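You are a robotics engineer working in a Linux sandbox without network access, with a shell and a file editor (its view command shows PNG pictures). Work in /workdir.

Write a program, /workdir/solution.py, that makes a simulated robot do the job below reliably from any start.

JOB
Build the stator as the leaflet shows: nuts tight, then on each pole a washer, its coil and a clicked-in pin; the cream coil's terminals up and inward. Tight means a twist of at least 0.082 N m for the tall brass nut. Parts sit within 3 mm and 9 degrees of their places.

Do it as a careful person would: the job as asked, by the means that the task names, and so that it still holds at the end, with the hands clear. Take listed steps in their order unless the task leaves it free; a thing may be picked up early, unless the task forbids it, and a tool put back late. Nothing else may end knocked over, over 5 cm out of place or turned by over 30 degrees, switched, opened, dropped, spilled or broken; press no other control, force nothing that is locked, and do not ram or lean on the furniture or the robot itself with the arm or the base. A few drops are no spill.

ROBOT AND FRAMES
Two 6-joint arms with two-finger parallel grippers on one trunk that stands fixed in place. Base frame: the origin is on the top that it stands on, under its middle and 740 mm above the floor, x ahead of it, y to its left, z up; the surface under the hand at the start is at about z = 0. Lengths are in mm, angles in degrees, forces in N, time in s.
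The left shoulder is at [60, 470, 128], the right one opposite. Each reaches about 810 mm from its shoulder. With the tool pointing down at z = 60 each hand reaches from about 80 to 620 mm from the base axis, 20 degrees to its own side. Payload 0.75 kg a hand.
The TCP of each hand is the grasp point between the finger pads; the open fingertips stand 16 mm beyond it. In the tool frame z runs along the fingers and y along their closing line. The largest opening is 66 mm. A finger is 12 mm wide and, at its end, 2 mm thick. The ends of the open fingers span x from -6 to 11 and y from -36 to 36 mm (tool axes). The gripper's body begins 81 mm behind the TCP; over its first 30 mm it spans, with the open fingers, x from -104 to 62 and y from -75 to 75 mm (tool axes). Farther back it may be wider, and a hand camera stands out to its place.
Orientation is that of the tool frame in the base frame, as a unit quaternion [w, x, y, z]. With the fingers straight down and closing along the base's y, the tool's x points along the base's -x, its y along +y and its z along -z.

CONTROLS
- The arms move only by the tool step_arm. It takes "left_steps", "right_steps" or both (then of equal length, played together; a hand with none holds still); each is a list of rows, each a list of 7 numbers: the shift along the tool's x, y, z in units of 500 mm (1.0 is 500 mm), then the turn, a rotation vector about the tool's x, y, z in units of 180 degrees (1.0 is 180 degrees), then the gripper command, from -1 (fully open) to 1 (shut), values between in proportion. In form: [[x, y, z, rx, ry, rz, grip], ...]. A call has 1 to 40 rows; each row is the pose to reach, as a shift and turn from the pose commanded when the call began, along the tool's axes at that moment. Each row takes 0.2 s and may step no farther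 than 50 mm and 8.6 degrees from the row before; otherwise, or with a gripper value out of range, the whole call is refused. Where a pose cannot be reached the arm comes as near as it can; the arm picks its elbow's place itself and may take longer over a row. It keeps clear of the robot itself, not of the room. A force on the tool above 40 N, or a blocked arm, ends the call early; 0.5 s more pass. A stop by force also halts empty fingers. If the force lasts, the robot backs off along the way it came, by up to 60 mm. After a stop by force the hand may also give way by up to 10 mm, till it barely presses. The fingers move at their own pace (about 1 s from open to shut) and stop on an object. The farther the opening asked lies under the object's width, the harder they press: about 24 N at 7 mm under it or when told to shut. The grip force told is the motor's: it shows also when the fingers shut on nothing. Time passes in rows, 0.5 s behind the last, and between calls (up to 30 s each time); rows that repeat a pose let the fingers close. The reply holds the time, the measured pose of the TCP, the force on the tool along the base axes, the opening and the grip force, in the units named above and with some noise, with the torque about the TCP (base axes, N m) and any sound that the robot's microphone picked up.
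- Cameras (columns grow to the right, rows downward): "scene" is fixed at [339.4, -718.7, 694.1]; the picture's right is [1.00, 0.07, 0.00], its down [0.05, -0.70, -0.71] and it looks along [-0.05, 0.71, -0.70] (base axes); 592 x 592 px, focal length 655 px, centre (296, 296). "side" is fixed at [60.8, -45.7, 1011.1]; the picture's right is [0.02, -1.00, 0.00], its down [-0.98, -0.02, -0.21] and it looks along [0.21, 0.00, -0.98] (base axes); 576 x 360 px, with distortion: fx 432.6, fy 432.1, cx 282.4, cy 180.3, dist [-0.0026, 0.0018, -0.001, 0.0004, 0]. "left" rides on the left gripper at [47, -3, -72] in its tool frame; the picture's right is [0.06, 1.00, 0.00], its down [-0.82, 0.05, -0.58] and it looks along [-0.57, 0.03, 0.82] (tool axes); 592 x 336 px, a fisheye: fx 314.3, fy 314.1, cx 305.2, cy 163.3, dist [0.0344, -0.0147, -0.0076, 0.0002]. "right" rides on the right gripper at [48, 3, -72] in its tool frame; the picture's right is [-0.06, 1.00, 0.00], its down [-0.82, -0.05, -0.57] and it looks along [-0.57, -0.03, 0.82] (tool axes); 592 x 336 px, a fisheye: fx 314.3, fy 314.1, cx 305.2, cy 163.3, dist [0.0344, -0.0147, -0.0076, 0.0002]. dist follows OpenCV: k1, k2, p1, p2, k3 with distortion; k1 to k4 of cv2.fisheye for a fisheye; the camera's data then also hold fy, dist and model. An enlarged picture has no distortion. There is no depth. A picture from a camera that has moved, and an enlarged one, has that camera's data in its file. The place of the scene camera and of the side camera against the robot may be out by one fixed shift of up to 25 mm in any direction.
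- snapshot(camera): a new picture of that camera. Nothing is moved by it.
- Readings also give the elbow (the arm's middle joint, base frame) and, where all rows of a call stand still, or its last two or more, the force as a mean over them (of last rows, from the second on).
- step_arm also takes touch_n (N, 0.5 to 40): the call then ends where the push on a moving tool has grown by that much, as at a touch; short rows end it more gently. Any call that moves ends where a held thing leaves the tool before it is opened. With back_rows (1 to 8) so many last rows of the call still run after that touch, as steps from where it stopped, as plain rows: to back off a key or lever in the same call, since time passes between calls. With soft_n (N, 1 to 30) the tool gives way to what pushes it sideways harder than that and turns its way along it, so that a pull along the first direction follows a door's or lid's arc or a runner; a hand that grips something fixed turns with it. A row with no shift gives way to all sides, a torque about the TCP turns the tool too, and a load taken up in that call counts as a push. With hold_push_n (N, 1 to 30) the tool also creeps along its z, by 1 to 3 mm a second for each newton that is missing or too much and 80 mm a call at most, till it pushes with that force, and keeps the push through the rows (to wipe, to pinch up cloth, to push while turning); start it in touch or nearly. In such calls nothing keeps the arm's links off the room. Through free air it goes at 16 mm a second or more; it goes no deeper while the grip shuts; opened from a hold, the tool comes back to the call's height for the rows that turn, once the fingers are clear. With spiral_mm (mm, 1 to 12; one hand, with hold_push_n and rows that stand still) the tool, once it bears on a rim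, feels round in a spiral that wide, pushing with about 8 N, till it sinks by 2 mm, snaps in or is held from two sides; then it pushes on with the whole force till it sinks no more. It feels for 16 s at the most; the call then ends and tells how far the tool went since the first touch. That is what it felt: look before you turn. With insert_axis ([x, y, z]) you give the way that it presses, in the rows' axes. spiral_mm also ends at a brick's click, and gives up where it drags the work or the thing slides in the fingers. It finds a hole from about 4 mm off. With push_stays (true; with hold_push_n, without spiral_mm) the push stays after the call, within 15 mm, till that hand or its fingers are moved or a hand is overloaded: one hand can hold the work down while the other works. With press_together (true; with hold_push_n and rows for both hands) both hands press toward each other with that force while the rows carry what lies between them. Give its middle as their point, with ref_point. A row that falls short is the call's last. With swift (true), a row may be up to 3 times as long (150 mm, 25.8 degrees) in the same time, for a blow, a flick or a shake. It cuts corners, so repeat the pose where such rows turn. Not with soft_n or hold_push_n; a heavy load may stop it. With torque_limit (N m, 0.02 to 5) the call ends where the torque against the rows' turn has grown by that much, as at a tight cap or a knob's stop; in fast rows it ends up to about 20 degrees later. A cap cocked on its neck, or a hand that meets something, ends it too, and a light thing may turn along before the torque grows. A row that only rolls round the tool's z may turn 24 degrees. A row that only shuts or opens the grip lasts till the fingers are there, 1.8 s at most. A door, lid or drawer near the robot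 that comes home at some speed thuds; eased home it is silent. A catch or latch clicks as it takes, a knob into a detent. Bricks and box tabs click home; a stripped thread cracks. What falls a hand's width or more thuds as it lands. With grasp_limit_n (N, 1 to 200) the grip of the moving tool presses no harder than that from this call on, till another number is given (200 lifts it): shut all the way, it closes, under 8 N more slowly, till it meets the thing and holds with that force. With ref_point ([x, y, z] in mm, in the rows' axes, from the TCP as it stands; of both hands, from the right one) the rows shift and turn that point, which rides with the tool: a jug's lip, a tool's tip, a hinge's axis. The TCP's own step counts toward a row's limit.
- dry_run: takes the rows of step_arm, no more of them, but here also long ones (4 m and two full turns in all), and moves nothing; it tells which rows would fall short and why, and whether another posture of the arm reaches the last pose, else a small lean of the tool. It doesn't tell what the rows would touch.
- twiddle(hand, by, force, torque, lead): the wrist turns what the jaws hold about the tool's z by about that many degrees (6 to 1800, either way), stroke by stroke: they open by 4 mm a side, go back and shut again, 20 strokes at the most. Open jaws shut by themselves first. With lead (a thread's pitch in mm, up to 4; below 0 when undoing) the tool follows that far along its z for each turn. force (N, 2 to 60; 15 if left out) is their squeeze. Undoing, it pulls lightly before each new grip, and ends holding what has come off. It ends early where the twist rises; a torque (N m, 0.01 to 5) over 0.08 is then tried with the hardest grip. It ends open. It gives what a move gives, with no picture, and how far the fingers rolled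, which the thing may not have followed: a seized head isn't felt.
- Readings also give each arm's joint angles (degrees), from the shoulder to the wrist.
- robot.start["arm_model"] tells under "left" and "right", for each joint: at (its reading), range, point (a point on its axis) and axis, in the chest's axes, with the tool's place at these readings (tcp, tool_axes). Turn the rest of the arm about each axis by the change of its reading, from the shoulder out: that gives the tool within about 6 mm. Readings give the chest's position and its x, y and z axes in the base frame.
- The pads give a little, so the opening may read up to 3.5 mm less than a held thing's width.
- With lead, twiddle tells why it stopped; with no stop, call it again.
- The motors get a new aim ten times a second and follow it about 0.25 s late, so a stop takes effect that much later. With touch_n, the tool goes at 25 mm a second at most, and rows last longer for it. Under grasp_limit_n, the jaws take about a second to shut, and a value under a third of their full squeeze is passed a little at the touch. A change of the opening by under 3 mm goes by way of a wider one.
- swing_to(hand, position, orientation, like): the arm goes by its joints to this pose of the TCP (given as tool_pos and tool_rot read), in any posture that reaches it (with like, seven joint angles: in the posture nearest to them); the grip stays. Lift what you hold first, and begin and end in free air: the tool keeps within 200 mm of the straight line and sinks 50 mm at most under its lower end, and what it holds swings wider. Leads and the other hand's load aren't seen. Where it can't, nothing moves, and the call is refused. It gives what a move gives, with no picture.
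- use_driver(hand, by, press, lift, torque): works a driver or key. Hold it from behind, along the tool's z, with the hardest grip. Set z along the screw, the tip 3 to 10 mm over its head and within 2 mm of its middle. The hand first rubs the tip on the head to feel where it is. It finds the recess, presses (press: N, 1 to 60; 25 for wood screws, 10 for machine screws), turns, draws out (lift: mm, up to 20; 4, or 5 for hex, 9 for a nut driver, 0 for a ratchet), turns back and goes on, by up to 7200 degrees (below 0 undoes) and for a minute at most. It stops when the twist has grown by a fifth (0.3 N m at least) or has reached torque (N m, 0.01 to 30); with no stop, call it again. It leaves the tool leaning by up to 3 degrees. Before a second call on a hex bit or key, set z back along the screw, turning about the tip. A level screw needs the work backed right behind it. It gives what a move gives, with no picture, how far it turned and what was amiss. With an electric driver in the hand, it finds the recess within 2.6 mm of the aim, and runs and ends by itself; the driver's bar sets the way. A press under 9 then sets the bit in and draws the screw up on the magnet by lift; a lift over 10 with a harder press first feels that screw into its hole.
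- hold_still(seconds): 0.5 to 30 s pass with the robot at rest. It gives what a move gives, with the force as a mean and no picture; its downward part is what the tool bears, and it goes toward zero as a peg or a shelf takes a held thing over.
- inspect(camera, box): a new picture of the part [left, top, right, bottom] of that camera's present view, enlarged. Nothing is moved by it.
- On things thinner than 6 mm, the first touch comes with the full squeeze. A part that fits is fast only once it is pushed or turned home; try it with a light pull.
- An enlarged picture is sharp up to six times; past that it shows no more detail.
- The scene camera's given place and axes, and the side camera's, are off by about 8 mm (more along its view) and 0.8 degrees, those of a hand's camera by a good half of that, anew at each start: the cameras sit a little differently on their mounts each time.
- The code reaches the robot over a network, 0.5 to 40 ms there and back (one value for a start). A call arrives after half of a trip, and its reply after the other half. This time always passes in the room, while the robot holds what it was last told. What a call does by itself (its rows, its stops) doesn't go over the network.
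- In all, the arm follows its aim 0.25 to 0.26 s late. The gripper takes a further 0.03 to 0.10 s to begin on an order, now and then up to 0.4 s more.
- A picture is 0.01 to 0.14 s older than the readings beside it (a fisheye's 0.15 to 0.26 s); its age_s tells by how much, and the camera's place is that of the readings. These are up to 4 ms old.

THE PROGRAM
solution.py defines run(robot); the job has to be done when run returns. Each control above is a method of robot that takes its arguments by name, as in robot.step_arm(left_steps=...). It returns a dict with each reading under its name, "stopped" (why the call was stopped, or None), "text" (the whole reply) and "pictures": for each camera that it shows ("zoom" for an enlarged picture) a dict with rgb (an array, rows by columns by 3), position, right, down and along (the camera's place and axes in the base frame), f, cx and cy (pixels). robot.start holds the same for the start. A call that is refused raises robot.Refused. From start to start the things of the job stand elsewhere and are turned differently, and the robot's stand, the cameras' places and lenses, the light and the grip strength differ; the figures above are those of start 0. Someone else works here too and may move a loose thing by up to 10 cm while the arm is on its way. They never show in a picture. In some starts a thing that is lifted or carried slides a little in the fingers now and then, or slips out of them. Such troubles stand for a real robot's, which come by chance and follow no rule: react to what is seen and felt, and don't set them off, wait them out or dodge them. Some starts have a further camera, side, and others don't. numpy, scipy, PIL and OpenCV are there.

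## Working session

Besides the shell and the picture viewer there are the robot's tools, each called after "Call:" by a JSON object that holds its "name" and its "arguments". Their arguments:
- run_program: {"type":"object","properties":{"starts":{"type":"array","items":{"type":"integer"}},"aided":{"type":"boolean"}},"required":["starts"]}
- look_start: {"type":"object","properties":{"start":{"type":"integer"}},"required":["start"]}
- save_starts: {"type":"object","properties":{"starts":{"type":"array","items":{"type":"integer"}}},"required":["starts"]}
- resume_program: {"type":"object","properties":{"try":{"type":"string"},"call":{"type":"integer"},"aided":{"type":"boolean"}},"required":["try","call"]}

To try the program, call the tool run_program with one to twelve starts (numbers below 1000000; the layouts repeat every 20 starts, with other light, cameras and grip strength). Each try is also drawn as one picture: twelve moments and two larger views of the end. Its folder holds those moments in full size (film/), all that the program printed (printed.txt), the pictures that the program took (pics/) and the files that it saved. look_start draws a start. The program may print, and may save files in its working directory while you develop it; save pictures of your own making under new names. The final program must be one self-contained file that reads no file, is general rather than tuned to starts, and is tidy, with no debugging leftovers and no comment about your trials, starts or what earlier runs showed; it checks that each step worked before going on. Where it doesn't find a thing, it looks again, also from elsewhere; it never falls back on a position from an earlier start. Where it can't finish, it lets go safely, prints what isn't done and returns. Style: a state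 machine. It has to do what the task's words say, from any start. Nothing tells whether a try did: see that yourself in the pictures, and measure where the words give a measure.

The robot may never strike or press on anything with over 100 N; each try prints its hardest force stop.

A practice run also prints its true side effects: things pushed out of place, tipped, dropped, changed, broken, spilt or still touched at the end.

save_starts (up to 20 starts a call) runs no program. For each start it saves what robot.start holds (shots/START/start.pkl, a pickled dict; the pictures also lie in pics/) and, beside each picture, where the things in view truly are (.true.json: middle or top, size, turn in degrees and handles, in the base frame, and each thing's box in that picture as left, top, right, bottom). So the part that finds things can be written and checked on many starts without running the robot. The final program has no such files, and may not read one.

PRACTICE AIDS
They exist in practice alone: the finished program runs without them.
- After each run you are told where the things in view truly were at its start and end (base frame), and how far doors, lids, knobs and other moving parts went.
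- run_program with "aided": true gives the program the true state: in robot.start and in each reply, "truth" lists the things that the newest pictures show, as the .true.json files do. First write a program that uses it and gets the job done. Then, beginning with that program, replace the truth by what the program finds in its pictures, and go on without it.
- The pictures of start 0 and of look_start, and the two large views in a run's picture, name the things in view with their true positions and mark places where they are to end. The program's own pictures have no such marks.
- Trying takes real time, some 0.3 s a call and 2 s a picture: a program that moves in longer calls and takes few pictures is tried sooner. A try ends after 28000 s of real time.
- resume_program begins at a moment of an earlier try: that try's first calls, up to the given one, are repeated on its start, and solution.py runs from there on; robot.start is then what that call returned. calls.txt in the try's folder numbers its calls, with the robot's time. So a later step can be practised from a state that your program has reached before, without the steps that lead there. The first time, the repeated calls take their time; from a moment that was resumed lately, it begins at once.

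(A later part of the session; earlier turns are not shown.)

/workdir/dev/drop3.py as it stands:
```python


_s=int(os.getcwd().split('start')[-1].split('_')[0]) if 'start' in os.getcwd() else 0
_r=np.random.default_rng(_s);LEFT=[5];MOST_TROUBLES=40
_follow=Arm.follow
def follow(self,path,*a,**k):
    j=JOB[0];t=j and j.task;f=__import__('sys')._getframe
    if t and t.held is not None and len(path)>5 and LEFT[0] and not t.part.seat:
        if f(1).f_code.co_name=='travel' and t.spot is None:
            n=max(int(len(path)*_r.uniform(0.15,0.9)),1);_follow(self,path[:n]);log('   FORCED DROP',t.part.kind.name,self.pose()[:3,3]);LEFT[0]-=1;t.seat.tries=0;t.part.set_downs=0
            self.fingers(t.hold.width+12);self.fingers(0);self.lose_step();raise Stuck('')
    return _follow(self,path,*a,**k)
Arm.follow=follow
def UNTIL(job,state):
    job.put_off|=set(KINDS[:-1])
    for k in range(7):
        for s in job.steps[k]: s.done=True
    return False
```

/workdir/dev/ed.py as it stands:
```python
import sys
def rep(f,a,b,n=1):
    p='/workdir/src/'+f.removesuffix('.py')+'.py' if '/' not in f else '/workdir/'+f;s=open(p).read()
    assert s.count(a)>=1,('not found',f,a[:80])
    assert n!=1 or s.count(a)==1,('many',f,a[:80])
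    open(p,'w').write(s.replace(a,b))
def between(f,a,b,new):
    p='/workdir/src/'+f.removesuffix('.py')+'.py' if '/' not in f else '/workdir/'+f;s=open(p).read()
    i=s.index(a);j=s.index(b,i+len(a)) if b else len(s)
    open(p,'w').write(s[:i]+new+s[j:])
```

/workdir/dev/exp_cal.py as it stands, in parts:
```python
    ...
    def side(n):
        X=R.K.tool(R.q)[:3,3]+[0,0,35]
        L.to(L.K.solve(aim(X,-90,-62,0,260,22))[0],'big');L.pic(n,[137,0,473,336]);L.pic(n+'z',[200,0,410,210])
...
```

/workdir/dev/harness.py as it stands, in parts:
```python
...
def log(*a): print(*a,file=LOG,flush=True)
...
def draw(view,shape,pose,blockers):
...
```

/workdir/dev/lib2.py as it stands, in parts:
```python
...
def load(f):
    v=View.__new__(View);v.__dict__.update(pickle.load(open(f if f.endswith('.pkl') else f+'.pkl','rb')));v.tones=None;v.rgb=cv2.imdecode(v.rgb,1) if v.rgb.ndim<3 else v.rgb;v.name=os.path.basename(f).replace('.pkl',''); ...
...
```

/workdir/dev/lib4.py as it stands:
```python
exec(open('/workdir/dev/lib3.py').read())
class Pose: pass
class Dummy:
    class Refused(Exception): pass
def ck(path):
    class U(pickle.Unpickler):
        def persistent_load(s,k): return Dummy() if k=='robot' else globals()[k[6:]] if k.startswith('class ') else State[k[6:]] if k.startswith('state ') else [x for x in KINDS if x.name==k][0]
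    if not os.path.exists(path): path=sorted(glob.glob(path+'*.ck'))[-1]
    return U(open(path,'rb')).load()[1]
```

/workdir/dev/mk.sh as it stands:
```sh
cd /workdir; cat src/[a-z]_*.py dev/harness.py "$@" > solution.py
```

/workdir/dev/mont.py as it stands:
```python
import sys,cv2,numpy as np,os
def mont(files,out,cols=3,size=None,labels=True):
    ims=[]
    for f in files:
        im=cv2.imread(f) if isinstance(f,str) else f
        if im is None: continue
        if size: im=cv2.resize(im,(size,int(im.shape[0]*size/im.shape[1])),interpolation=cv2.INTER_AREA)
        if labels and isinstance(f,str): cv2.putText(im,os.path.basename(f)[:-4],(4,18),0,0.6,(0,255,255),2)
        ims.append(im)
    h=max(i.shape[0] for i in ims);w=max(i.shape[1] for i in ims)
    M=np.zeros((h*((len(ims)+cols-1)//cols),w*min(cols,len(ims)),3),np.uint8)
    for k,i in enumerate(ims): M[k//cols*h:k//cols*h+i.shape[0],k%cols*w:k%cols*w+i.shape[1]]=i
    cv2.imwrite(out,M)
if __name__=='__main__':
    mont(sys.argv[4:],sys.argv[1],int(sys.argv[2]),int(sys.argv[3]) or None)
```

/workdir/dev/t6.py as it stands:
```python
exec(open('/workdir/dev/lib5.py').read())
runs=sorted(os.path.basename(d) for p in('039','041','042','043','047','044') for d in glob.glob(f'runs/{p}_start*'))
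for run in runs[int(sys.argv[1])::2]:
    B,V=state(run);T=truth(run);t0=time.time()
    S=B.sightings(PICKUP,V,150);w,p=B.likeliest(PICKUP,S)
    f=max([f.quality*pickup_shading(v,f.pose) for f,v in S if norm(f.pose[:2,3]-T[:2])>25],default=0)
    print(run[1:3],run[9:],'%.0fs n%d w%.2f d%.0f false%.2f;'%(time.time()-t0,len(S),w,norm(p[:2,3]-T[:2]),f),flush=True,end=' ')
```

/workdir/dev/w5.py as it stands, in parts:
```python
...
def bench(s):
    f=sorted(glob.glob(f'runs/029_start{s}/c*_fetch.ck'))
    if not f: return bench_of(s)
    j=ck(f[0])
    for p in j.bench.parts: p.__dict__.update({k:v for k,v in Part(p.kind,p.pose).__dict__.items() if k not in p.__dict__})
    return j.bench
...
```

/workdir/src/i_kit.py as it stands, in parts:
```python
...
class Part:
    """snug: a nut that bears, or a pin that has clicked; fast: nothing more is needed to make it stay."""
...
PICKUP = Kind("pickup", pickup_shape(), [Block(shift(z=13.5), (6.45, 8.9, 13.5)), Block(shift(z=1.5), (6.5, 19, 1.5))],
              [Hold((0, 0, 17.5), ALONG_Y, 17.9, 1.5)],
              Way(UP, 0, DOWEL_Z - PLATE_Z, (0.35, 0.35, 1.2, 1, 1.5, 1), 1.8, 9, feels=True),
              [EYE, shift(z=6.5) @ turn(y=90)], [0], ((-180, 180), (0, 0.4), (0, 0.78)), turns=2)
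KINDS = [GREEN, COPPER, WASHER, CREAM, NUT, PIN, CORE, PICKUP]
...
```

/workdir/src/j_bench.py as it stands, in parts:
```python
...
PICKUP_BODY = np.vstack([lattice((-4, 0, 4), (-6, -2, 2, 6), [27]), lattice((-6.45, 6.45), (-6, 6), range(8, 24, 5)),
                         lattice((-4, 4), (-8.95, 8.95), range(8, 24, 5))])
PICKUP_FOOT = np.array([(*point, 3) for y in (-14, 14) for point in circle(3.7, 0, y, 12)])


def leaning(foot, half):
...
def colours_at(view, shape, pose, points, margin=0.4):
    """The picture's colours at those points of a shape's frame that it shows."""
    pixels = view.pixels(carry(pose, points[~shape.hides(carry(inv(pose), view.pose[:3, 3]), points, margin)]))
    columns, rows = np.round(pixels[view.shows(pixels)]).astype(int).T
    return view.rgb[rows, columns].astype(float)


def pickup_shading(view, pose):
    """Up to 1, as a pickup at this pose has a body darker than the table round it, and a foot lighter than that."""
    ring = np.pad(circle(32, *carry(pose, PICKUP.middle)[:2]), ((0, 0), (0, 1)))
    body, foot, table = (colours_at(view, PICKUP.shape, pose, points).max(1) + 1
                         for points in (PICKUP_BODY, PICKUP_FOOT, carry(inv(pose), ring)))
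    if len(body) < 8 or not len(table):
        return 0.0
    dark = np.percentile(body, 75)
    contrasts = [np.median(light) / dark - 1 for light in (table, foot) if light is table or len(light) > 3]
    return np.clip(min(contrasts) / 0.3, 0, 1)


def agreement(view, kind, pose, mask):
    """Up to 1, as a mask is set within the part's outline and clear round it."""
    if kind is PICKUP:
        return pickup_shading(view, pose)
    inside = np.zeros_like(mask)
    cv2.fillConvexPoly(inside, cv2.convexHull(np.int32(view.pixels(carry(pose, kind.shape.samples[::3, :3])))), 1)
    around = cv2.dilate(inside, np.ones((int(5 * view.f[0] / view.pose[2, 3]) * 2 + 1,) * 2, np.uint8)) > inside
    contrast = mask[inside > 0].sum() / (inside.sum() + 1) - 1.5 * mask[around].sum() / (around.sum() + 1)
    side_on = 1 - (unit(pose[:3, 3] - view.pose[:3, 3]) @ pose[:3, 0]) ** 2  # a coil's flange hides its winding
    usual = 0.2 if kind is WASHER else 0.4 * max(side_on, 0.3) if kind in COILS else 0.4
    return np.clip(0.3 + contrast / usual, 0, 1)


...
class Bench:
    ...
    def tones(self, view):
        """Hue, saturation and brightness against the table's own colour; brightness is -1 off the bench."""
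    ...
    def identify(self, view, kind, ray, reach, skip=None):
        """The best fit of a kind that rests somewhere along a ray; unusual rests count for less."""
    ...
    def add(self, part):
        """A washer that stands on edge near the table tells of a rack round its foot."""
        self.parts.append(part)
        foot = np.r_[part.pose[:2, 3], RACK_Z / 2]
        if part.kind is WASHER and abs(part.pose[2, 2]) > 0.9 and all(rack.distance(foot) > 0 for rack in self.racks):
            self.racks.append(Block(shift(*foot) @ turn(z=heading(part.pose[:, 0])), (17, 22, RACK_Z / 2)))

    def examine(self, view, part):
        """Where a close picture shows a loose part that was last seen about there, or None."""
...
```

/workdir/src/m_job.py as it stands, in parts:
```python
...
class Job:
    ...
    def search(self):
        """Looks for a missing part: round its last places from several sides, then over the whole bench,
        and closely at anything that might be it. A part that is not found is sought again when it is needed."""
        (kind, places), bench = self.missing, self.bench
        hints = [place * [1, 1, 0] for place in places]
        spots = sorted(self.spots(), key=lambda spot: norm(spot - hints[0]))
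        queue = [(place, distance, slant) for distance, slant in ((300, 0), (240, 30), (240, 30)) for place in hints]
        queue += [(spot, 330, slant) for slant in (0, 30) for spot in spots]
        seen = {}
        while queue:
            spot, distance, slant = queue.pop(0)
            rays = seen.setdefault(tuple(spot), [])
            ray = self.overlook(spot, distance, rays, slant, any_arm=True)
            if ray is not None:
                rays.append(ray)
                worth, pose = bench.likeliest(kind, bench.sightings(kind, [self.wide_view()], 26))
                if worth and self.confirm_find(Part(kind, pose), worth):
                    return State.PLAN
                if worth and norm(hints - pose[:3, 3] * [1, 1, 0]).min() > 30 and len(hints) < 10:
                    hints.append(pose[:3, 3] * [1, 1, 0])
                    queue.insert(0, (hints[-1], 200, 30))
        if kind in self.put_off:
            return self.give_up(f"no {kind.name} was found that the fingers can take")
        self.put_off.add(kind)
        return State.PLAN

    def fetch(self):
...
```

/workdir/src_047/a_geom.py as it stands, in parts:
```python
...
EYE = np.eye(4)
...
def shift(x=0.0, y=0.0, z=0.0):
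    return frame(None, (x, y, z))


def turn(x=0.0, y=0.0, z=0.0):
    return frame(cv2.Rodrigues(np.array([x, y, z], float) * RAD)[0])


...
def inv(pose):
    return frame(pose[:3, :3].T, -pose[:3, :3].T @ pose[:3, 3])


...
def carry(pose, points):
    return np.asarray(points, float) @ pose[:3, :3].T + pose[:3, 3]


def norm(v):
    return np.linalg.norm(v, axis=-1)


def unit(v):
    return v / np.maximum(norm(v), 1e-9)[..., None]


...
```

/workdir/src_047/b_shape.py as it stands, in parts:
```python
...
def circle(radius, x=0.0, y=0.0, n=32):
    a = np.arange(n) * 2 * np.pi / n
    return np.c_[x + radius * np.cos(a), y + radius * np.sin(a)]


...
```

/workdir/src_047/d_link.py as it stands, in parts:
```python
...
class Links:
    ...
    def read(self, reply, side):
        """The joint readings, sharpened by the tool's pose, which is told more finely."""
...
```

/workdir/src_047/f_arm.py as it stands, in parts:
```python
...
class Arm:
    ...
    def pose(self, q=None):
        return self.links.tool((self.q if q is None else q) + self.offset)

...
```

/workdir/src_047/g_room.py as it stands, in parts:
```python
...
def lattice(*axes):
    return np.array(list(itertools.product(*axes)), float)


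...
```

```bash
cd /workdir; for s in 79 90 68; do echo == $s; sed -n '/discover pickup/,$p' runs/048_start$s/log.txt | grep -v "settle\|PLAN" | cut -c1-130 | head -48; done; tail -22 runs/048_start34/log.txt | cut -c1-170
```

```text
== 79
   discover pickup [52] (166,-200,-0|1.0) 
#52 t111 cpu52 FETCH pickup right (166,-200) seat0 lean7 try1 miss0
   examine v54 q0.96 n379/1 [ 0.35  0.48 -0.05  0.27 -1.38 -0.04] (166,-200,-0.1) up 0.01 -0.00 1.00
#54 t145 cpu53 GRIP 
#58 t151 cpu53 LIFT 
#59 t153 cpu53 BRING pickup right (166,-200) seat0 lean8 try1 miss0
   FORCED DROP pickup [346.02 -61.98 121.66]
   TROUBLE Stuck('')
#62 t158 cpu53 RECOVER pickup right (166,-200) seat0 lean8 try0 miss0
#62 t158 cpu53 SEARCH 
   likeliest pickup 65 0.70 [ 239.83 -114.52    6.59]
   examine v66 q0.92 n348/1 [ 0.55 -0.62  0.41 -0.53  0.07  0.4 ] (239,-115,6.0) up -1.00 0.01 0.00
#66 t162 cpu59 FETCH pickup right (239,-115) seat0 lean30 try1 miss0 stage(110,-148)
   examine v68 q0.82 n322/1 None None
#68 t171 cpu60 SEARCH 
   likeliest pickup 70 0.79 [ 239.53 -115.63    6.73]
   examine v71 q0.82 n370/1 [ 0.42  0.15  0.08  0.13  0.39 -0.91] (240,-116,6.3) up -1.00 -0.02 -0.01
#71 t174 cpu61 FETCH pickup right (240,-116) seat0 lean31 try2 miss0 stage(110,-148)
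   examine v73 q0.78 n330/1 None None
#73 t178 cpu62 SEARCH 
   likeliest pickup 75 0.00 0
   likeliest pickup 77 0.00 0.0
   likeliest pickup 79 0.00 0
   likeliest pickup 81 0.00 0.0
   likeliest pickup 83 0.00 0
   likeliest pickup 85 0.00 0.0
   likeliest pickup 87 0.00 0.0
   likeliest pickup 89 0.02 [ 423.74 -199.94    0.01]
   examine v90 q0.19 n333/8 None None
   likeliest pickup 92 0.27 [ 407.35 -125.08    0.27]
   examine v93 q0.57 n277/8 None None
   likeliest pickup 95 0.10 [384.09 -39.79  31.54]
   examine v96 q0.53 n43/7 None None
   likeliest pickup 98 0.04 [360.82 -81.76  31.82]
   examine v99 q0.34 n227/8 None None
   likeliest pickup 101 0.00 0.0
   likeliest pickup 103 0.03 [ 171.32 -442.09    6.27]
   examine v104 q0.54 n400/8 None None
   likeliest pickup 106 0.26 [ 167.96 -513.29    6.53]
   examine v107 q0.53 n314/8 None None
   likeliest pickup 109 0.34 [ 163.24 -525.28    6.49]
   examine v110 q0.57 n338/8 None None
   likeliest pickup 112 0.14 [ 170.53 -445.39    6.52]
   examine v113 q0.40 n312/8 None None
   likeliest pickup 115 0.00 0.0
   likeliest pickup 118 0.00 0.0
   likeliest pickup 121 0.00 0.0
   likeliest pickup 124 0.00 0.0
== 90
   discover pickup [56] (55,-231,-0|1.0) 
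#56 t117 cpu74 FETCH pickup right (55,-231) seat0 lean14 try1 miss0
   examine v58 q0.91 n382/1 [ 1.11 -1.09 -0.19 -0.7  -1.35  0.04] (56,-230,-0.5) up -0.00 -0.00 1.00
#58 t152 cpu74 GRIP 
#65 t162 cpu74 LIFT 
#66 t165 cpu74 BRING pickup right (56,-230) seat0 lean15 try1 miss0
   FORCED DROP pickup [  85.88 -167.21  129.09]
     #68  ['heard: thud']
   TROUBLE Stuck('')
#69 t170 cpu74 RECOVER pickup right (56,-230) seat0 lean15 try0 miss0
#69 t170 cpu74 SEARCH 
   likeliest pickup 72 0.86 [  86.04 -168.1    -0.43]
   examine v73 q0.69 n369/3 [-0.15  0.33 -0.12  0.37  0.63 -0.23] (86,-168,-0.6) up -0.00 -0.01 1.00
#73 t173 cpu75 FETCH pickup right (86,-168) seat0 lean15 try1 miss0
   examine v75 q0.92 n382/1 [ 0.75 -0.56 -0.14  0.05 -0.15  0.05] (87,-168,-0.7) up 0.00 -0.00 1.00
#75 t177 cpu76 GRIP 
#79 t183 cpu76 LIFT 
#80 t186 cpu76 BRING pickup right (87,-168) seat0 lean15 try1 miss0
   FORCED DROP pickup [218.13 -34.71 131.2 ]
   TROUBLE Stuck('')
#83 t191 cpu76 RECOVER pickup right (87,-168) seat0 lean15 try0 miss0
#83 t191 cpu76 SEARCH 
   likeliest pickup 86 0.81 [ 230.13 -135.47    5.97]
   examine v87 q0.78 n291/1 [ 0.41  0.38 -0.67  0.99  1.99  0.32] (229,-136,5.6) up -1.00 -0.00 -0.01
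#87 t195 cpu78 FETCH pickup right (229,-136) seat0 lean31 try1 miss0
   examine v89 q0.87 n311/8 [-4.92 -1.02  0.47 -0.13 10.61  0.56] (230,-136,10.5) up -0.98 0.01 -0.20
#89 t199 cpu81 SEARCH 
   likeliest pickup 91 0.79 [ 230.4  -135.51    6.66]
   examine v92 q0.70 n349/1 [ 0.53 -0.41 -0.22  0.37  1.31 -0.61] (230,-136,6.1) up -1.00 -0.03 -0.04
#92 t205 cpu82 FETCH pickup right (230,-136) seat0 lean32 try2 miss0
   examine v94 q0.66 n332/3 None None
#94 t209 cpu83 SEARCH 
   likeliest pickup 96 0.78 [ 230.95 -135.86    6.63]
   examine v97 q0.70 n349/3 [ 0.62  0.24 -0.49  0.22  1.21 -0.63] (230,-136,6.0) up -1.00 -0.03 -0.04
#97 t212 cpu85 FETCH pickup right (230,-136) seat0 lean32 try3 miss0
   examine v99 q0.66 n334/3 None None
#99 t216 cpu86 SEARCH 
   likeliest pickup 101 0.00 0
   likeliest pickup 103 0.00 0
   likeliest pickup 105 0.00 0.0
   likeliest pickup 107 0.00 0.0
   likeliest pickup 109 0.14 [126.53 -48.95  -0.03]
   examine v110 q0.33 n107/8 None None
   likeliest pickup 112 0.01 [ 69.09 -23.21   0.11]
   examine v113 q0.32 n315/8 None None
   likeliest pickup 115 0.00 0.0
   likeliest pickup 117 0.17 [ 414.58 -442.56    6.56]
   examine v118 q0.66 n344/8 None None
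== 68
   discover pickup [59] (171,-164,-0|1.0) 
#59 t122 cpu56 FETCH pickup right (171,-164) seat0 lean7 try1 miss0
   examine v61 q0.91 n377/1 [-0.21 -0.31 -0.02  0.61  0.35  0.13] (171,-164,-0.4) up -0.00 0.01 1.00
#61 t156 cpu56 GRIP 
#68 t166 cpu56 LIFT 
#69 t168 cpu56 BRING pickup right (171,-164) seat0 lean8 try1 miss0
   FORCED DROP pickup [ 268.49 -135.34  131.81]
   TROUBLE Stuck('')
#72 t173 cpu56 RECOVER pickup right (171,-164) seat0 lean8 try0 miss0
#72 t173 cpu56 SEARCH 
   likeliest pickup 75 0.01 [ 355.65 -182.08   31.49]
   examine v76 q0.41 n287/8 None None
   likeliest pickup 78 0.00 0.0
   likeliest pickup 80 0.16 [ 288.81 -200.66   25.24]
   examine v81 q0.57 n286/10 None None
   likeliest pickup 83 0.00 0.0
   likeliest pickup 85 0.14 [ 129.16 -144.14    6.63]
   examine v86 q0.75 n372/1 None None
   likeliest pickup 88 0.34 [ 128.63 -143.57    6.19]
   examine v89 q0.76 n385/1 None None
   likeliest pickup 91 0.57 [ 128.63 -143.04    6.33]
   examine v92 q0.74 n386/1 None None
   likeliest pickup 94 0.00 0.0
   likeliest pickup 96 0.78 [ 128.85 -144.22    6.26]
   examine v97 q0.86 n345/1 [-0.06  0.71  0.39  0.11  0.22  0.05] (128,-144,6.3) up -1.00 0.02 -0.01
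#97 t217 cpu79 FETCH pickup right (128,-144) seat0 lean31 try1 miss0
   examine v100 q0.80 n331/1 [ 1.01 -0.36 -0.1   0.3  -0.51 -0.64] (129,-144,5.3) up -1.00 0.00 -0.00
#100 t227 cpu80 GRIP 
#104 t233 cpu80 LIFT 
#105 t235 cpu80 BRING pickup right (129,-144) seat0 lean30 try1 miss0
   FORCED DROP pickup [ 382.76 -160.85  132.64]
   TROUBLE Stuck('')
#108 t243 cpu80 RECOVER pickup right (129,-144) seat0 lean30 try0 miss0
#108 t243 cpu80 SEARCH 
   likeliest pickup 111 0.56 [ 332.08 -265.37    6.65]
   examine v112 q0.79 n382/1 [ 1.24  1.05 -0.54  0.69 -1.09  1.19] (331,-266,5.4) up -1.00 0.01 0.00
#112 t249 cpu85 SEARCH 
   likeliest pickup 114 0.69 [ 331.3  -266.34    6.73]
   examine v115 q0.84 n339/1 [ 0.27 -0.44  0.01  0.12 -0.33  0.51] (332,-266,6.5) up -1.00 -0.01 -0.00
#115 t257 cpu90 SEARCH 
   likeliest pickup 117 0.68 [ 331.18 -266.09    6.69]
   examine v118 q0.85 n339/1 [ 0.37 -0.23 -0.35  0.15 -0.28  0.67] (332,-266,6.3) up -1.00 -0.01 -0.01
#118 t264 cpu95 FETCH pickup right (332,-266) seat0 lean30 try1 miss0
   examine v120 q0.79 n384/1 [-0.23  0.56 -0.05  0.4  -0.1   0.8 ] (331,-267,6.6) up -1.00 0.01 -0.00
#120 t271 cpu95 GRIP 
   TROUBLE Stuck('the fingers did not get round the pickup')
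#134 t292 cpu95 RECOVER pickup right (331,-267) seat0 lean30 try1 miss0
#136 t295 cpu96 FETCH pickup right (331,-267) seat0 lean30 try2 miss0
   examine v420 q0.54 n405/8 None None
   likeliest pickup 423 0.00 0
   likeliest pickup 427 0.08 [210.65 304.32  -0.01]
   examine v428 q0.38 n227/8 None None
   likeliest pickup 430 0.00 0.0
   likeliest pickup 433 0.23 [ 662.56 -316.87    6.  ]
   examine v434 q0.58 n391/8 None None
Traceback (most recent call last):
  File "solution.py", line 2554, in run
    state=getattr(job,state.value)()
  File "solution.py", line 2133, in search
    worth, pose = bench.likeliest(kind, bench.sightings(kind, [self.wide_view()], 26))
                                        ~~~~~~~~~~~~~~~^^^^^^^^^^^^^^^^^^^^^^^^^^^^^^
  File "solution.py", line 1560, in sightings
    masks = {view: self.tinted(view, kind) for view in views}
                   ~~~~~~~~~~~^^^^^^^^^^^^
  File "solution.py", line 1483, in tinted
    around = cv2.medianBlur(np.uint8(np.clip(np.abs(tones[..., 2]) * 100, 20, 255)), int(25 * scale) * 2 + 1)
cv2.error: OpenCV(4.12.0) /io/opencv/modules/imgproc/src/median_blur.simd.hpp:242: error: (-215:Assertion failed) k < 16 in function 'medianBlur_8u_O1'


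END #436 t1031 rss293 
```

```bash
cd /workdir; sed -n '/^#118 t264/,$p' runs/048_start68/log.txt | grep -v "PLAN" | cut -c1-130 | head -30; sed -n 118,136p runs/048_start68/trace.txt | cut -c1-140;  sed -n '/discover pickup/,$p' runs/048_start34/log.txt | grep -v "settle\|PLAN" | cut -c1-130 | head -30; python dev/mont.py dev/m.jpg 5 380 runs/048_start79/v00{66,68,71,73}.jpg runs/048_start90/v00{87,89,92,94}.jpg runs/048_start68/v00{86,89,92,97}.jpg runs/048_start68/v01{00,12,20}.jpg
```

```text
#118 t264 cpu95 FETCH pickup right (332,-266) seat0 lean30 try1 miss0
   examine v120 q0.79 n384/1 [-0.23  0.56 -0.05  0.4  -0.1   0.8 ] (331,-267,6.6) up -1.00 0.01 -0.00
#120 t271 cpu95 GRIP 
   settle False 12 [ 4.44 -0.08  4.44  0.48  0.16 -0.84]
   TROUBLE Stuck('the fingers did not get round the pickup')
#134 t292 cpu95 RECOVER pickup right (331,-267) seat0 lean30 try1 miss0
#136 t295 cpu96 FETCH pickup right (331,-267) seat0 lean30 try2 miss0
   examine v139 q0.80 n384/1 [ 0.28 -1.1   0.54 -0.05 -0.15 -0.14] (332,-266,6.3) up -1.00 0.00 -0.00
#139 t298 cpu96 GRIP 
   settle False 12 [ 3.3   0.    8.76  0.23 -0.39 -0.94]
   TROUBLE Stuck('the fingers did not get round the pickup')
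#153 t318 cpu97 RECOVER pickup right (332,-266) seat0 lean30 try2 miss0
#155 t321 cpu97 FETCH pickup right (332,-266) seat0 lean30 try3 miss0
   examine v158 q0.78 n384/1 [ 0.73  0.07 -1.27 -0.15  0.67 -0.44] (332,-267,5.5) up -1.00 -0.00 -0.01
#158 t324 cpu98 GRIP 
   settle False 12 [ 4.63 -0.82  6.93  0.64  0.06 -0.8 ]
   TROUBLE Stuck('the fingers did not get round the pickup')
#172 t344 cpu98 RECOVER pickup right (332,-267) seat0 lean31 try3 miss0
#174 t347 cpu98 SEARCH 
   likeliest pickup 177 0.68 [ 331.29 -266.52    6.45]
   examine v178 q0.86 n329/1 [ 0.11 -0.07  0.18 -0.5  -0.27 -0.15] (331,-266,6.3) up -1.00 -0.01 -0.00
#178 t352 cpu103 FETCH pickup right (331,-266) seat0 lean30 try4 miss0
   examine v180 q0.77 n384/1 [ 0.99  0.15 -1.14  0.26  0.53  0.44] (332,-267,5.4) up -1.00 0.00 -0.01
#180 t360 cpu103 GRIP 
   settle False 12 [ 4.89 -0.17  5.17  0.56  0.33 -1.14]
   TROUBLE Stuck('the fingers did not get round the pickup')
#194 t380 cpu103 RECOVER pickup right (332,-267) seat0 lean31 try4 miss0
#196 t383 cpu104 FETCH pickup right (332,-267) seat0 lean31 try5 miss0
   examine v199 q0.76 n384/1 [-0.5  -0.3  -0.11 -0.35  0.15 -0.19] (332,-267,5.9) up -1.00 -0.00 -0.02
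#199 t386 cpu104 GRIP 
169 340.0 step_arm r 4 [ 320.5 -243.6   23.3] F [ -9.  -10.4  22. ] M 0.12 w 26.3 g 0.0 J6 132.6  
170 341.4 step_arm r 4 [ 320.5 -243.7   23.4] F [-7.9 -8.1 22.5] M 0.1 w 26.5 g 0.1 J6 132.5  
171 342.8 step_arm r 4 [ 320.5 -243.7   23.3] F [ -8.9 -10.7  21.8] M 0.15 w 26.3 g 0.1 J6 132.5  
172 344.1 step_arm r 4 [ 320.6 -243.6   23.3] F [-10.  -10.3  22.9] M 0.14 w 26.3 g 0.0 J6 132.5  
173 345.0 step_arm r 2 [ 320.6 -243.6   23.3] F [-7.8 -8.  25.9] M 0.08 w 26.1 g 0.0 J6 132.5  
174 347.2 step_arm r 8 [ 318.2 -240.7   42.7] F [ 1.4  1.5 -1.1] M -0.02 w 28.1 g 0.0 J6 128.1  
175 348.4 swing_to r 0 [ 318.  -241.    42.8] F [ 0.3 -0.1 -0.1] M 0.02 w 28.1 g 0.1 J6 128.1  
176 352.0 step_arm r 15 [ 340.  -207.1  201.9] F [1.2 1.1 1. ] M 0.0 w 66.1 g 0.0 J6 158.6  
179 360.3 step_arm r 15 [ 317.6 -244.1   47.7] F [0.2 0.6 0.7] M -0.01 w 66.1 g 0.0 J6 128.3  
181 362.0 step_arm r 2 [ 317.5 -244.    47.7] F [-0.1 -0.4  0. ] M -0.02 w 28.1 g 0.1 J6 128.3  
182 364.1 step_arm r 8 [ 319.9 -245.3   22. ] F [-8.1 -6.3 21.6] M 0.15 w 26.3 g 0.1 J6 132.2  
183 365.5 step_arm r 4 [ 319.8 -245.4   22. ] F [ -5.  -10.8  16.9] M -0.04 w 26.6 g 0.3 J6 132.4  
184 366.8 step_arm r 4 [ 319.9 -245.3   21.9] F [ -8.7 -11.2  20.7] M 0.11 w 26.5 g 0.0 J6 132.3  
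185 368.1 step_arm r 4 [ 320.  -245.3   21.9] F [-6.9 -9.3 20.9] M -0.11 w 26.3 g 0.1 J6 132.3  
186 369.5 step_arm r 4 [ 320.  -245.3   21.9] F [-7.6 -8.8 22.3] M 0.14 w 26.3 g 0.1 J6 132.3  
187 370.8 step_arm r 4 [ 320.  -245.3   21.9] F [ -7.5 -10.1  19.6] M -0.08 w 26.1 g 0.1 J6 132.3  
188 372.1 step_arm r 4 [ 320.1 -245.3   21.9] F [-7.6 -9.9 20.2] M -0.08 w 26.1 g 0.1 J6 132.5  
189 373.5 step_arm r 4 [ 320.  -245.4   21.8] F [ -8.9 -10.3  21.3] M 0.13 w 26.3 g 0.1 J6 132.4  
190 374.8 step_arm r 4 [ 320.  -245.4   21.8] F [ -7.8 -10.4  21. ] M 0.13 w 26.3 g 0.0 J6 132.3  
   discover pickup [54] (161,-196,-0|1.0) 
#54 t115 cpu74 FETCH pickup right (161,-196) seat0 lean7 try1 miss0
   examine v57 q0.89 n377/1 [-1.14  0.02  0.04 -0.81  0.44  0.14] (161,-197,-0.2) up -0.00 0.00 1.00
#57 t155 cpu75 GRIP 
#64 t164 cpu75 LIFT 
#65 t167 cpu75 BRING pickup right (161,-197) seat0 lean8 try1 miss0
   FORCED DROP pickup [ 170.11 -186.92  110.02]
   TROUBLE Stuck('')
#68 t172 cpu75 RECOVER pickup right (161,-197) seat0 lean8 try0 miss0
#68 t172 cpu75 SEARCH 
   likeliest pickup 71 0.77 [ 171.29 -183.79   -0.14]
   examine v72 q0.66 n377/3 [ 0.83  0.12  0.43  0.09 -0.91  1.02] (171,-183,0.3) up 0.00 0.00 1.00
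#72 t174 cpu76 FETCH pickup right (171,-183) seat0 lean7 try1 miss0
   examine v74 q0.93 n377/1 [-0.05 -0.14 -0.47 -0.37  0.17  0.08] (171,-183,-0.2) up -0.00 -0.00 1.00
#74 t178 cpu77 GRIP 
#81 t188 cpu77 LIFT 
#82 t190 cpu77 BRING pickup right (171,-183) seat0 lean8 try1 miss0
   FORCED DROP pickup [ 326.33 -105.4   142.91]
   TROUBLE Stuck('')
#86 t200 cpu77 RECOVER pickup right (171,-183) seat0 lean8 try0 miss0
#86 t200 cpu77 SEARCH 
   likeliest pickup 89 0.36 [ 447.3  -162.86    6.61]
   examine v90 q0.95 n47/8 None None
   likeliest pickup 92 0.75 [ 448.21 -164.24    5.78]
   examine v93 q0.74 n342/1 [ 0.54  0.16  0.65  0.42 -0.08  0.08] (448,-164,5.2) up -1.00 0.00 -0.01
#93 t211 cpu83 SEARCH 
   likeliest pickup 95 0.65 [ 448.93 -163.29    6.58]
   examine v96 q0.76 n348/1 [ 0.83  0.38 -0.11  0.72 -0.57  0.98] (449,-163,5.7) up -1.00 0.01 -0.00
#96 t216 cpu87 SEARCH 
   likeliest pickup 98 0.61 [ 448.8  -163.49    6.57]
```

View /workdir/dev/m.jpg

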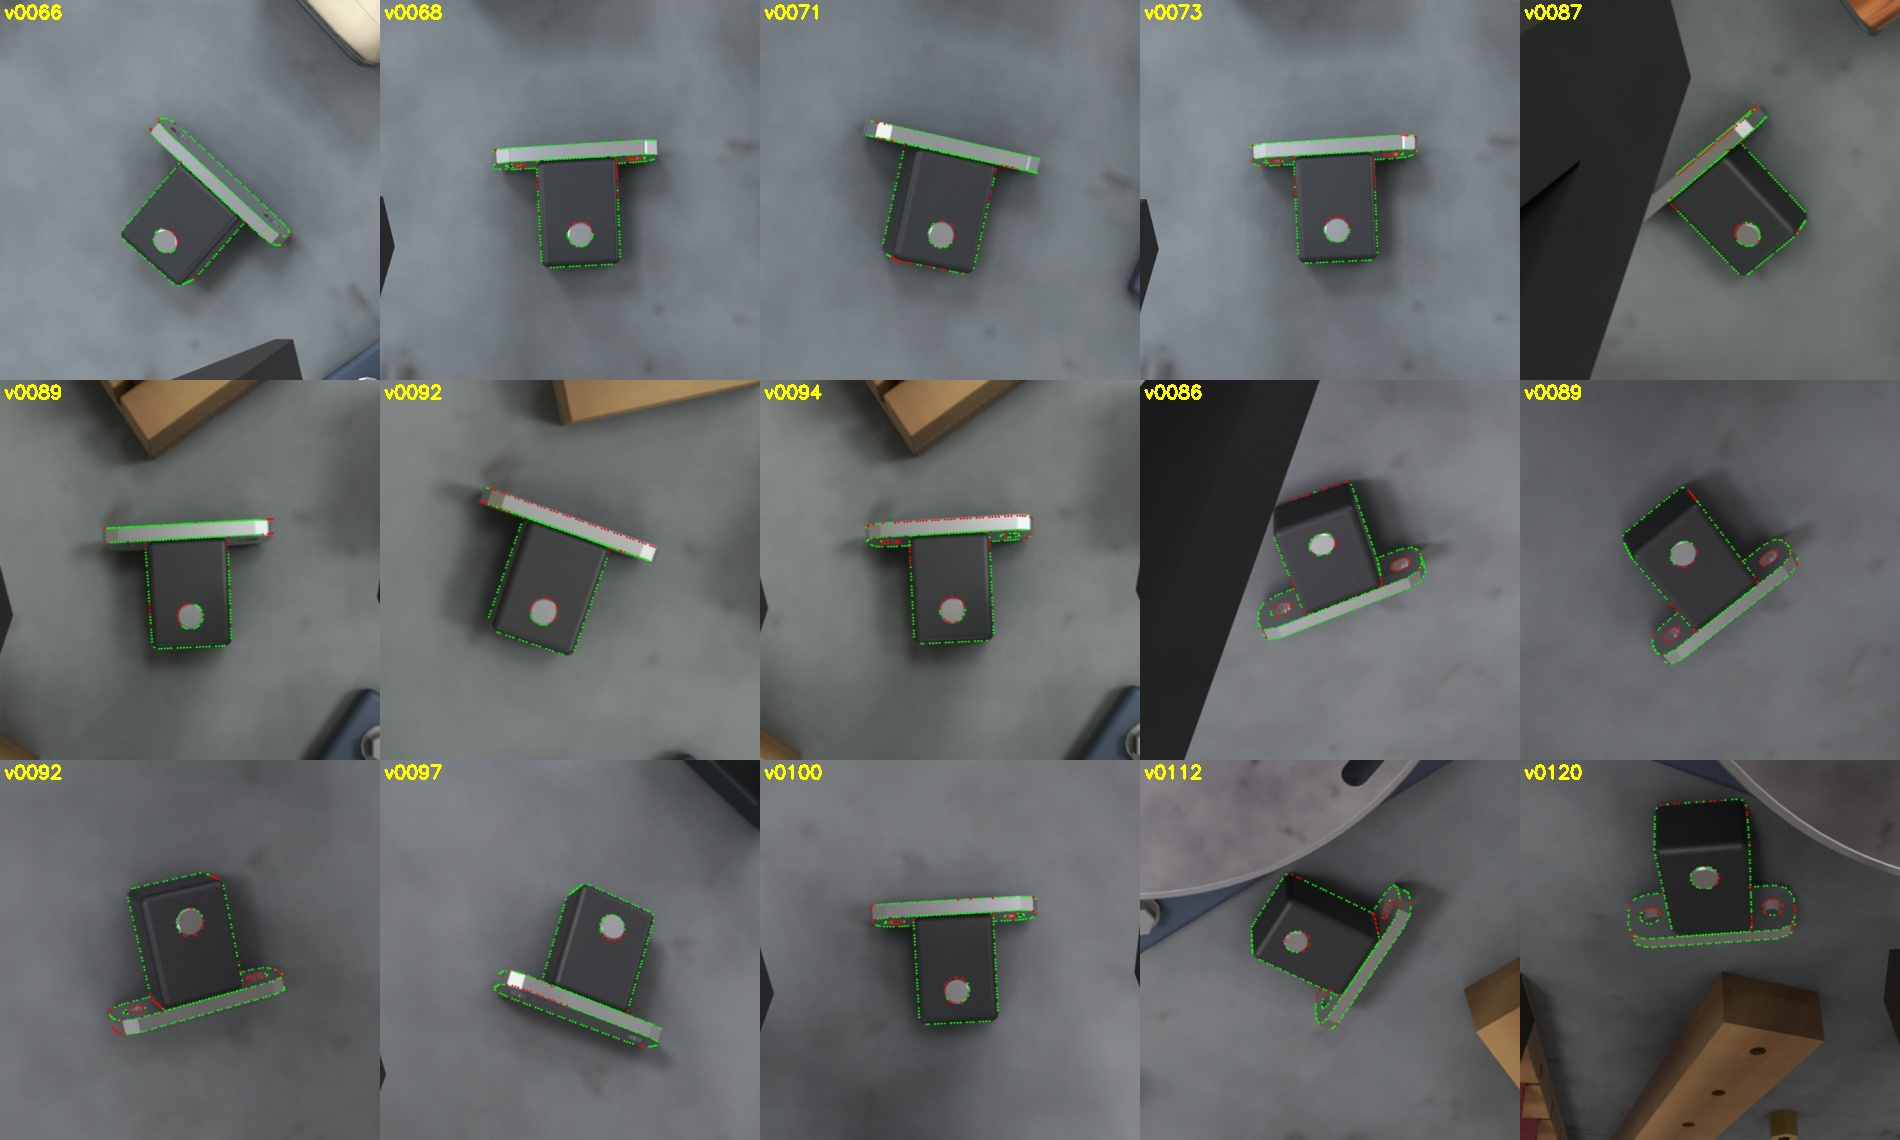

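```bash
cd /workdir; cat > dev/e3.py <<'E'
import sys;sys.path.insert(0,'/workdir/dev')
from ed import *
rep('j_bench','''circle(3.7, 0, y, 12)])
''','''circle(3.7, 0, y, 12)])
PICKUP_TRIM = np.vstack([lattice((-6.55, 6.55), (-12, -6, 0, 6, 12), [1.5]), lattice((-6.6, 6.6), (-1, 1), (18.7, 20.7))])
''')
between('j_bench','''def pickup_shading''','''def agreement''','''def pickup_shading(view, pose):
    """Up to 1, as a pickup at this pose has a body darker than the table round it and than its own metal:
    the top of its foot if it stands, else that foot's rim and the stud on its side."""
    ring = carry(inv(pose), np.pad(circle(32, *carry(pose, PICKUP.middle)[:2]), ((0, 0), (0, 1))))
    body, metal, table = (colours_at(view, PICKUP.shape, pose, points).max(1) + 1
                          for points in (PICKUP_BODY, PICKUP_FOOT if pose[2, 2] > 0.7 else PICKUP_TRIM, ring))
    if min(len(body) / 2, len(metal), len(table)) < 4:
        return 0.0
    return np.clip((min(np.median(table), np.median(metal)) / np.percentile(body, 75) - 1) / 0.3, 0, 1)


''')
rep('j_bench','''            around = cv2.medianBlur(np.uint8(np.clip(np.abs(tones[..., 2]) * 100, 20, 255)), int(25 * scale) * 2 + 1)
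''','''            light = np.uint8(np.clip(np.abs(tones[..., 2]) * 100, 20, 255))
            around = cv2.medianBlur(light, min(int(25 * scale), 100) * 2 + 1)
''')
rep('i_kit',"[EYE, shift(z=6.5) @ turn(y=90)], [0], (","[EYE, shift(z=6.5) @ turn(y=90)], [0, 1], (")
rep('m_job','''        self.put_off.add(kind)
''','''        self.put_off.add(kind)
        bench.false_finds.clear()
''')
E
python dev/e3.py; awk 'length>120' src/*.py; cat > dev/t9.py <<'E'
exec(open('/workdir/dev/lib5.py').read())
import re
for d in sorted(glob.glob('runs/048_start*'))[int(sys.argv[1])::2]:
    L=open(d+'/log.txt').read();out=[];fal=[]
    T=np.array({'79':[(239,-115),(239,-130)],'90':[(230,-136),(242,-130)],'68':[(129,-144),(331,-266),(328,-252)],'34':[(448,-164),(455,-146)]}[d[-2:]])
    B=ck(d+'/'+os.path.basename(sorted(glob.glob(d+'/c*_search.ck'))[0])).bench;B.parts=[p for p in B.parts if p.kind is not PICKUP]
    for m in list(re.finditer(r'likeliest pickup \d+ [\d.]+ \[(.*)\]\n   examine v(\d+) q([\d.]+)|FETCH pickup \w+ \((.*?)\).*\n   examine v(\d+) q([\d.]+)',L)):
        xy=np.array(m[1].split()[:2] if m[1] else m[4].split(','),float);no=int(m[2] or m[5]);q=float(m[3] or m[6]);true=norm(T-xy).min()<22
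        if true and len(out)>=11 or not true and (q<.6 or q>.8 and not m[1] or len(fal)>=8): continue
        v=load(d+'/v%04d'%no);ray=unit(np.r_[xy,6.5]-v.pose[:3,3])
        if true:
            f=B.identify(v,PICKUP,ray,20);p=B.examine(v,Part(PICKUP,f.pose));out.append('%d:%.2f*%.2f%s'%(no,f.quality,pickup_shading(v,f.pose),'!' if p is None else ''))
        else:
            p=B.examine(v,Part(PICKUP,shift(*xy)));fal.append('%d%s'%(no,'' if p is None else ' ACCEPTED %s'%p[:3,3]))
    print(d,' '.join(out),'| false:',' '.join(fal),flush=True)
E
time (python dev/t9.py 0 > dev/o1.txt 2>&1 & python dev/t9.py 1 > dev/o2.txt 2>&1; wait); cat dev/o1.txt dev/o2.txt
```

```text
PICKUP_TRIM = np.vstack([lattice((-6.55, 6.55), (-12, -6, 0, 6, 12), [1.5]), lattice((-6.6, 6.6), (-1, 1), (18.7, 20.7))])
runs/048_start34 90:0.22*0.00! 93:0.67*1.00 96:0.68*1.00 99:0.67*1.00 102:0.69*1.00 105:0.67*1.00 108:0.70*1.00 375:0.62*1.00 | false: 72 ACCEPTED [ 170.55 -183.37    0.27] 125 136 139 145 208 214 220
runs/048_start79 66:0.83*1.00 68:0.73*1.00 71:0.74*1.00 73:0.71*1.00 | false: 163 ACCEPTED [ 441.1  -466.15    6.77] 176 194 197 200 240 249 255
runs/048_start68 86:0.68*1.00 89:0.68*1.00 92:0.66*1.00 97:0.78*1.00 100:0.71*1.00 112:0.72*1.00 115:0.76*1.00 118:0.76*1.00 120:0.71*1.00 139:0.72*1.00 158:0.69*1.00 | false: 
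runs/048_start90 87:0.67*1.00 89:0.57*1.00 92:0.63*1.00 94:0.60*1.00 97:0.63*1.00 99:0.58*1.00 | false: 73 ACCEPTED [  85.62 -168.1    -0.36] 118 121 124 143 262 299
real	0m41.228s
user	1m0.975s
sys	0m0.947s
```

```bash
cd /workdir; python - <<'E'
import sys;sys.path.insert(0,'/workdir/dev')
from ed import *
rep('j_bench','''PICKUP_TRIM = np.vstack([lattice((-6.55, 6.55), (-12, -6, 0, 6, 12), [1.5]), lattice((-6.6, 6.6), (-1, 1), (18.7, 20.7))])''','''PICKUP_TRIM = np.vstack([lattice((-6.6, 6.6), range(-12, 13, 6), [1.5]), lattice((-6.6, 6.6), (-1, 1), (18.7, 20.7))])''')
E
cat > dev/t8.py <<'E'
exec(open('/workdir/dev/lib5.py').read())
d='runs/048_start79';B=ck(sorted(glob.glob(d+'/c*_search.ck'))[0]).bench;v=load(d+'/v0163')
_t=Bench.tumbled
def tumbled(s,view,fit,part):
    f=_t(s,view,fit,part);print(fit.quality,f.quality,f.count,f.share,pickup_shading(view,f.pose),[colours_at(v,PICKUP.shape,f.pose,p).max(1) for p in (PICKUP_BODY,PICKUP_TRIM)]);return f
Bench.tumbled=tumbled
p=B.examine(v,Part(PICKUP,shift(441,-466,0)));print(p);cv2.imwrite('dev/m.jpg',draw(v,[(PICKUP.shape,p)] if p is not None else []))
E
python dev/t8.py
```

```text
0.6615801970430512 0.6615801970430512 311 0.7898550724637681 1.0 [array([88., 87., 92., 88., 92., 88., 95., 96., 98.]), array([147., 146., 143., 145., 143.])]
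[[  -0.06    0.     -1.    441.1 ]
 [   0.      1.      0.   -467.62]
 [   1.     -0.     -0.06    6.74]
 [   0.      0.      0.      1.  ]]
```

View /workdir/dev/m.jpg

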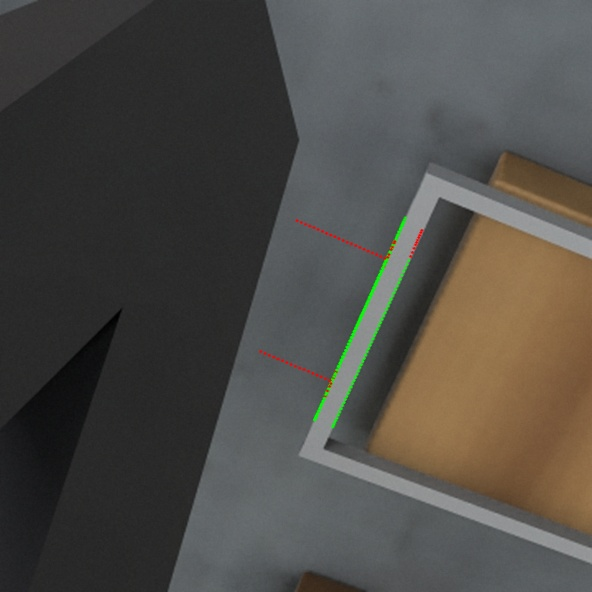

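```bash
cd /workdir; python - <<'E'
import sys;sys.path.insert(0,'/workdir/dev')
from ed import *
rep('j_bench','''pose, points).max(1) + 1''','''pose, points).min(1) + 1''')
E
awk 'length>120' src/*.py; sed -i "s/for p in('039','041','042','043','047','044')/for p in('047','043')/" dev/t6.py; time ( (python dev/t9.py 0;python dev/t7.py 0; python dev/t6.py 0) > dev/o1.txt 2>&1 & (python dev/t9.py 1; python dev/t6.py 1) > dev/o2.txt 2>&1; wait); cat dev/o1.txt dev/o2.txt; sed -i 's/LEFT=\[5\]/LEFT=[2]/; s/    return False/    return SPY[0].n>230/' dev/drop3.py; sh dev/mk.sh dev/drop3.py
```

```text
runs/048_start34 90:0.22*0.00! 93:0.67*1.00 96:0.68*1.00 99:0.67*1.00 102:0.69*1.00 105:0.67*1.00 108:0.70*1.00 375:0.62*1.00 | false: 72 ACCEPTED [ 170.55 -183.37    0.27] 125 136 ACCEPTED [ 417.64 -488.99    9.57] 139 145 208 214 220
runs/048_start79 66:0.83*1.00 68:0.73*1.00 71:0.74*1.00 73:0.71*1.00 | false: 163 176 194 197 200 240 249 255
39 30 1.00; 39 32 1.00; 39 34 None; 39 34 1.00; 39 35 1.00; 39 36 1.00; 39 37 1.00; 39 38 1.00; 39 39 1.00; 39 39 1.00; 39 40 1.00; 39 40 1.00; 39 42 1.00; 39 45 1.00; 39 48 1.00; 41 41 1.00; 41 43 1.00; 41 44 1.00; 41 46 1.00; 41 47 1.00; 41 49 1.00; 41 50 1.00; 41 51 1.00; 41 53 1.00; 41 57 1.00; 41 58 1.00; 41 59 1.00; 46 43 1.00; 43 21 1s n4 w0.89 d3 false0.00; 43 24 2s n6 w0.92 d6 false0.54; 43 26 0s n1 w0.90 d6 false0.00; 43 31 8s n37 w0.86 d2 false0.54; 47 72 0s n2 w0.76 d2 false0.11; 47 74 1s n4 w0.75 d5 false0.16; 47 76 0s n2 w0.87 d4 false0.06; 47 78 1s n3 w0.79 d3 false0.00; 47 80 13s n49 w0.86 d4 false0.45; 47 84 2s n8 w0.81 d7 false0.28; runs/048_start68 86:0.68*1.00 89:0.68*1.00 92:0.66*1.00 97:0.78*1.00 100:0.71*1.00 112:0.72*1.00 115:0.76*1.00 118:0.76*1.00 120:0.71*1.00 139:0.72*1.00 158:0.69*1.00 | false: 
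runs/048_start90 87:0.67*1.00 89:0.57*1.00 92:0.63*1.00 94:0.60*1.00 97:0.63*1.00 99:0.58*1.00 | false: 73 ACCEPTED [  85.62 -168.1    -0.36] 118 121 124 ACCEPTED [ 418.43 -440.65   16.76] 143 262 299
43 23 7s n30 w0.80 d7 false0.34; 43 25 1s n2 w0.86 d8 false0.00; 43 29 3s n7 w0.89 d3 false0.51; 43 36 1s n2 w0.92 d2 false0.02; 47 73 2s n7 w0.77 d4 false0.14; 47 75 3s n12 w0.86 d6 false0.50; 47 77 2s n6 w0.90 d5 false0.10; 47 79 30s n119 w0.69 d3 false0.57; 47 81 2s n8 w0.82 d6 false0.51; 47 90 9s n41 w0.76 d0 false0.31; real	1m32.568s
user	2m40.206s
sys	0m1.505s
```

```bash
cd /workdir; python - <<'E'
import sys;sys.path.insert(0,'/workdir/dev')
from ed import *
rep('j_bench','''pose, points).min(1) + 1''','''pose, points) + 1''')
rep('j_bench','''    return np.clip((min(np.median(table), np.median(metal)) / np.percentile(body, 75) - 1) / 0.3, 0, 1)
''','''    contrast = np.min([np.median(table, 0), np.median(metal, 0)] / np.percentile(body, 70, 0))
    return np.clip((contrast - 1) / 0.25, 0, 1)
''')
E
awk 'length>120' src/*.py; time ( (python dev/t9.py 0;python dev/t7.py 0; python dev/t6.py 0) > dev/o1.txt 2>&1 & (python dev/t9.py 1; python dev/t6.py 1) > dev/o2.txt 2>&1; wait); cat dev/o1.txt dev/o2.txt; sh dev/mk.sh dev/drop3.py
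```

```text
runs/048_start34 90:0.22*0.00! 93:0.67*1.00 96:0.68*1.00 99:0.67*1.00 102:0.69*1.00 105:0.67*1.00 108:0.70*1.00 375:0.62*1.00 | false: 72 ACCEPTED [ 170.55 -183.37    0.27] 125 136 139 145 208 214 220 ACCEPTED [ 239.23 -165.76   -0.06]
runs/048_start79 66:0.83*1.00 68:0.73*1.00 71:0.74*1.00 73:0.71*1.00 | false: 163 176 194 197 200 240 249 255
39 30 1.00; 39 32 1.00; 39 34 None; 39 34 1.00; 39 35 1.00; 39 36 1.00; 39 37 1.00; 39 38 1.00; 39 39 1.00; 39 39 1.00; 39 40 1.00; 39 40 1.00; 39 42 1.00; 39 45 1.00; 39 48 1.00; 41 41 1.00; 41 43 1.00; 41 44 1.00; 41 46 1.00; 41 47 1.00; 41 49 1.00; 41 50 1.00; 41 51 1.00; 41 53 1.00; 41 57 1.00; 41 58 1.00; 41 59 1.00; 46 43 1.00; 43 21 2s n4 w0.89 d3 false0.00; 43 24 2s n6 w0.92 d6 false0.54; 43 26 1s n1 w0.90 d6 false0.00; 43 31 11s n37 w0.86 d2 false0.32; 47 72 1s n2 w0.76 d2 false0.07; 47 74 1s n4 w0.75 d5 false0.22; 47 76 0s n2 w0.87 d4 false0.00; 47 78 1s n3 w0.79 d3 false0.00; 47 80 17s n49 w0.86 d4 false0.39; 47 84 3s n8 w0.81 d7 false0.35; runs/048_start68 86:0.68*1.00 89:0.68*1.00 92:0.66*1.00 97:0.78*1.00 100:0.71*1.00 112:0.72*1.00 115:0.76*1.00 118:0.76*1.00 120:0.71*1.00 139:0.72*1.00 158:0.69*1.00 | false: 
runs/048_start90 87:0.67*1.00 89:0.57*1.00 92:0.63*1.00 94:0.60*1.00 97:0.63*1.00 99:0.58*1.00 | false: 73 ACCEPTED [  85.62 -168.1    -0.36] 118 121 124 143 262 299
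43 23 12s n30 w0.80 d7 false0.34; 43 25 1s n2 w0.86 d8 false0.00; 43 29 3s n7 w0.89 d3 false0.51; 43 36 1s n2 w0.92 d2 false0.09; 47 73 2s n7 w0.77 d4 false0.18; 47 75 3s n12 w0.86 d6 false0.23; 47 77 2s n6 w0.90 d5 false0.13; 47 79 0s n2 w0.90 d3 false0.10; 47 81 3s n8 w0.82 d6 false0.00; 47 90 14s n41 w0.76 d0 false0.31; real	1m45.601s
user	2m41.062s
sys	0m1.733s
```

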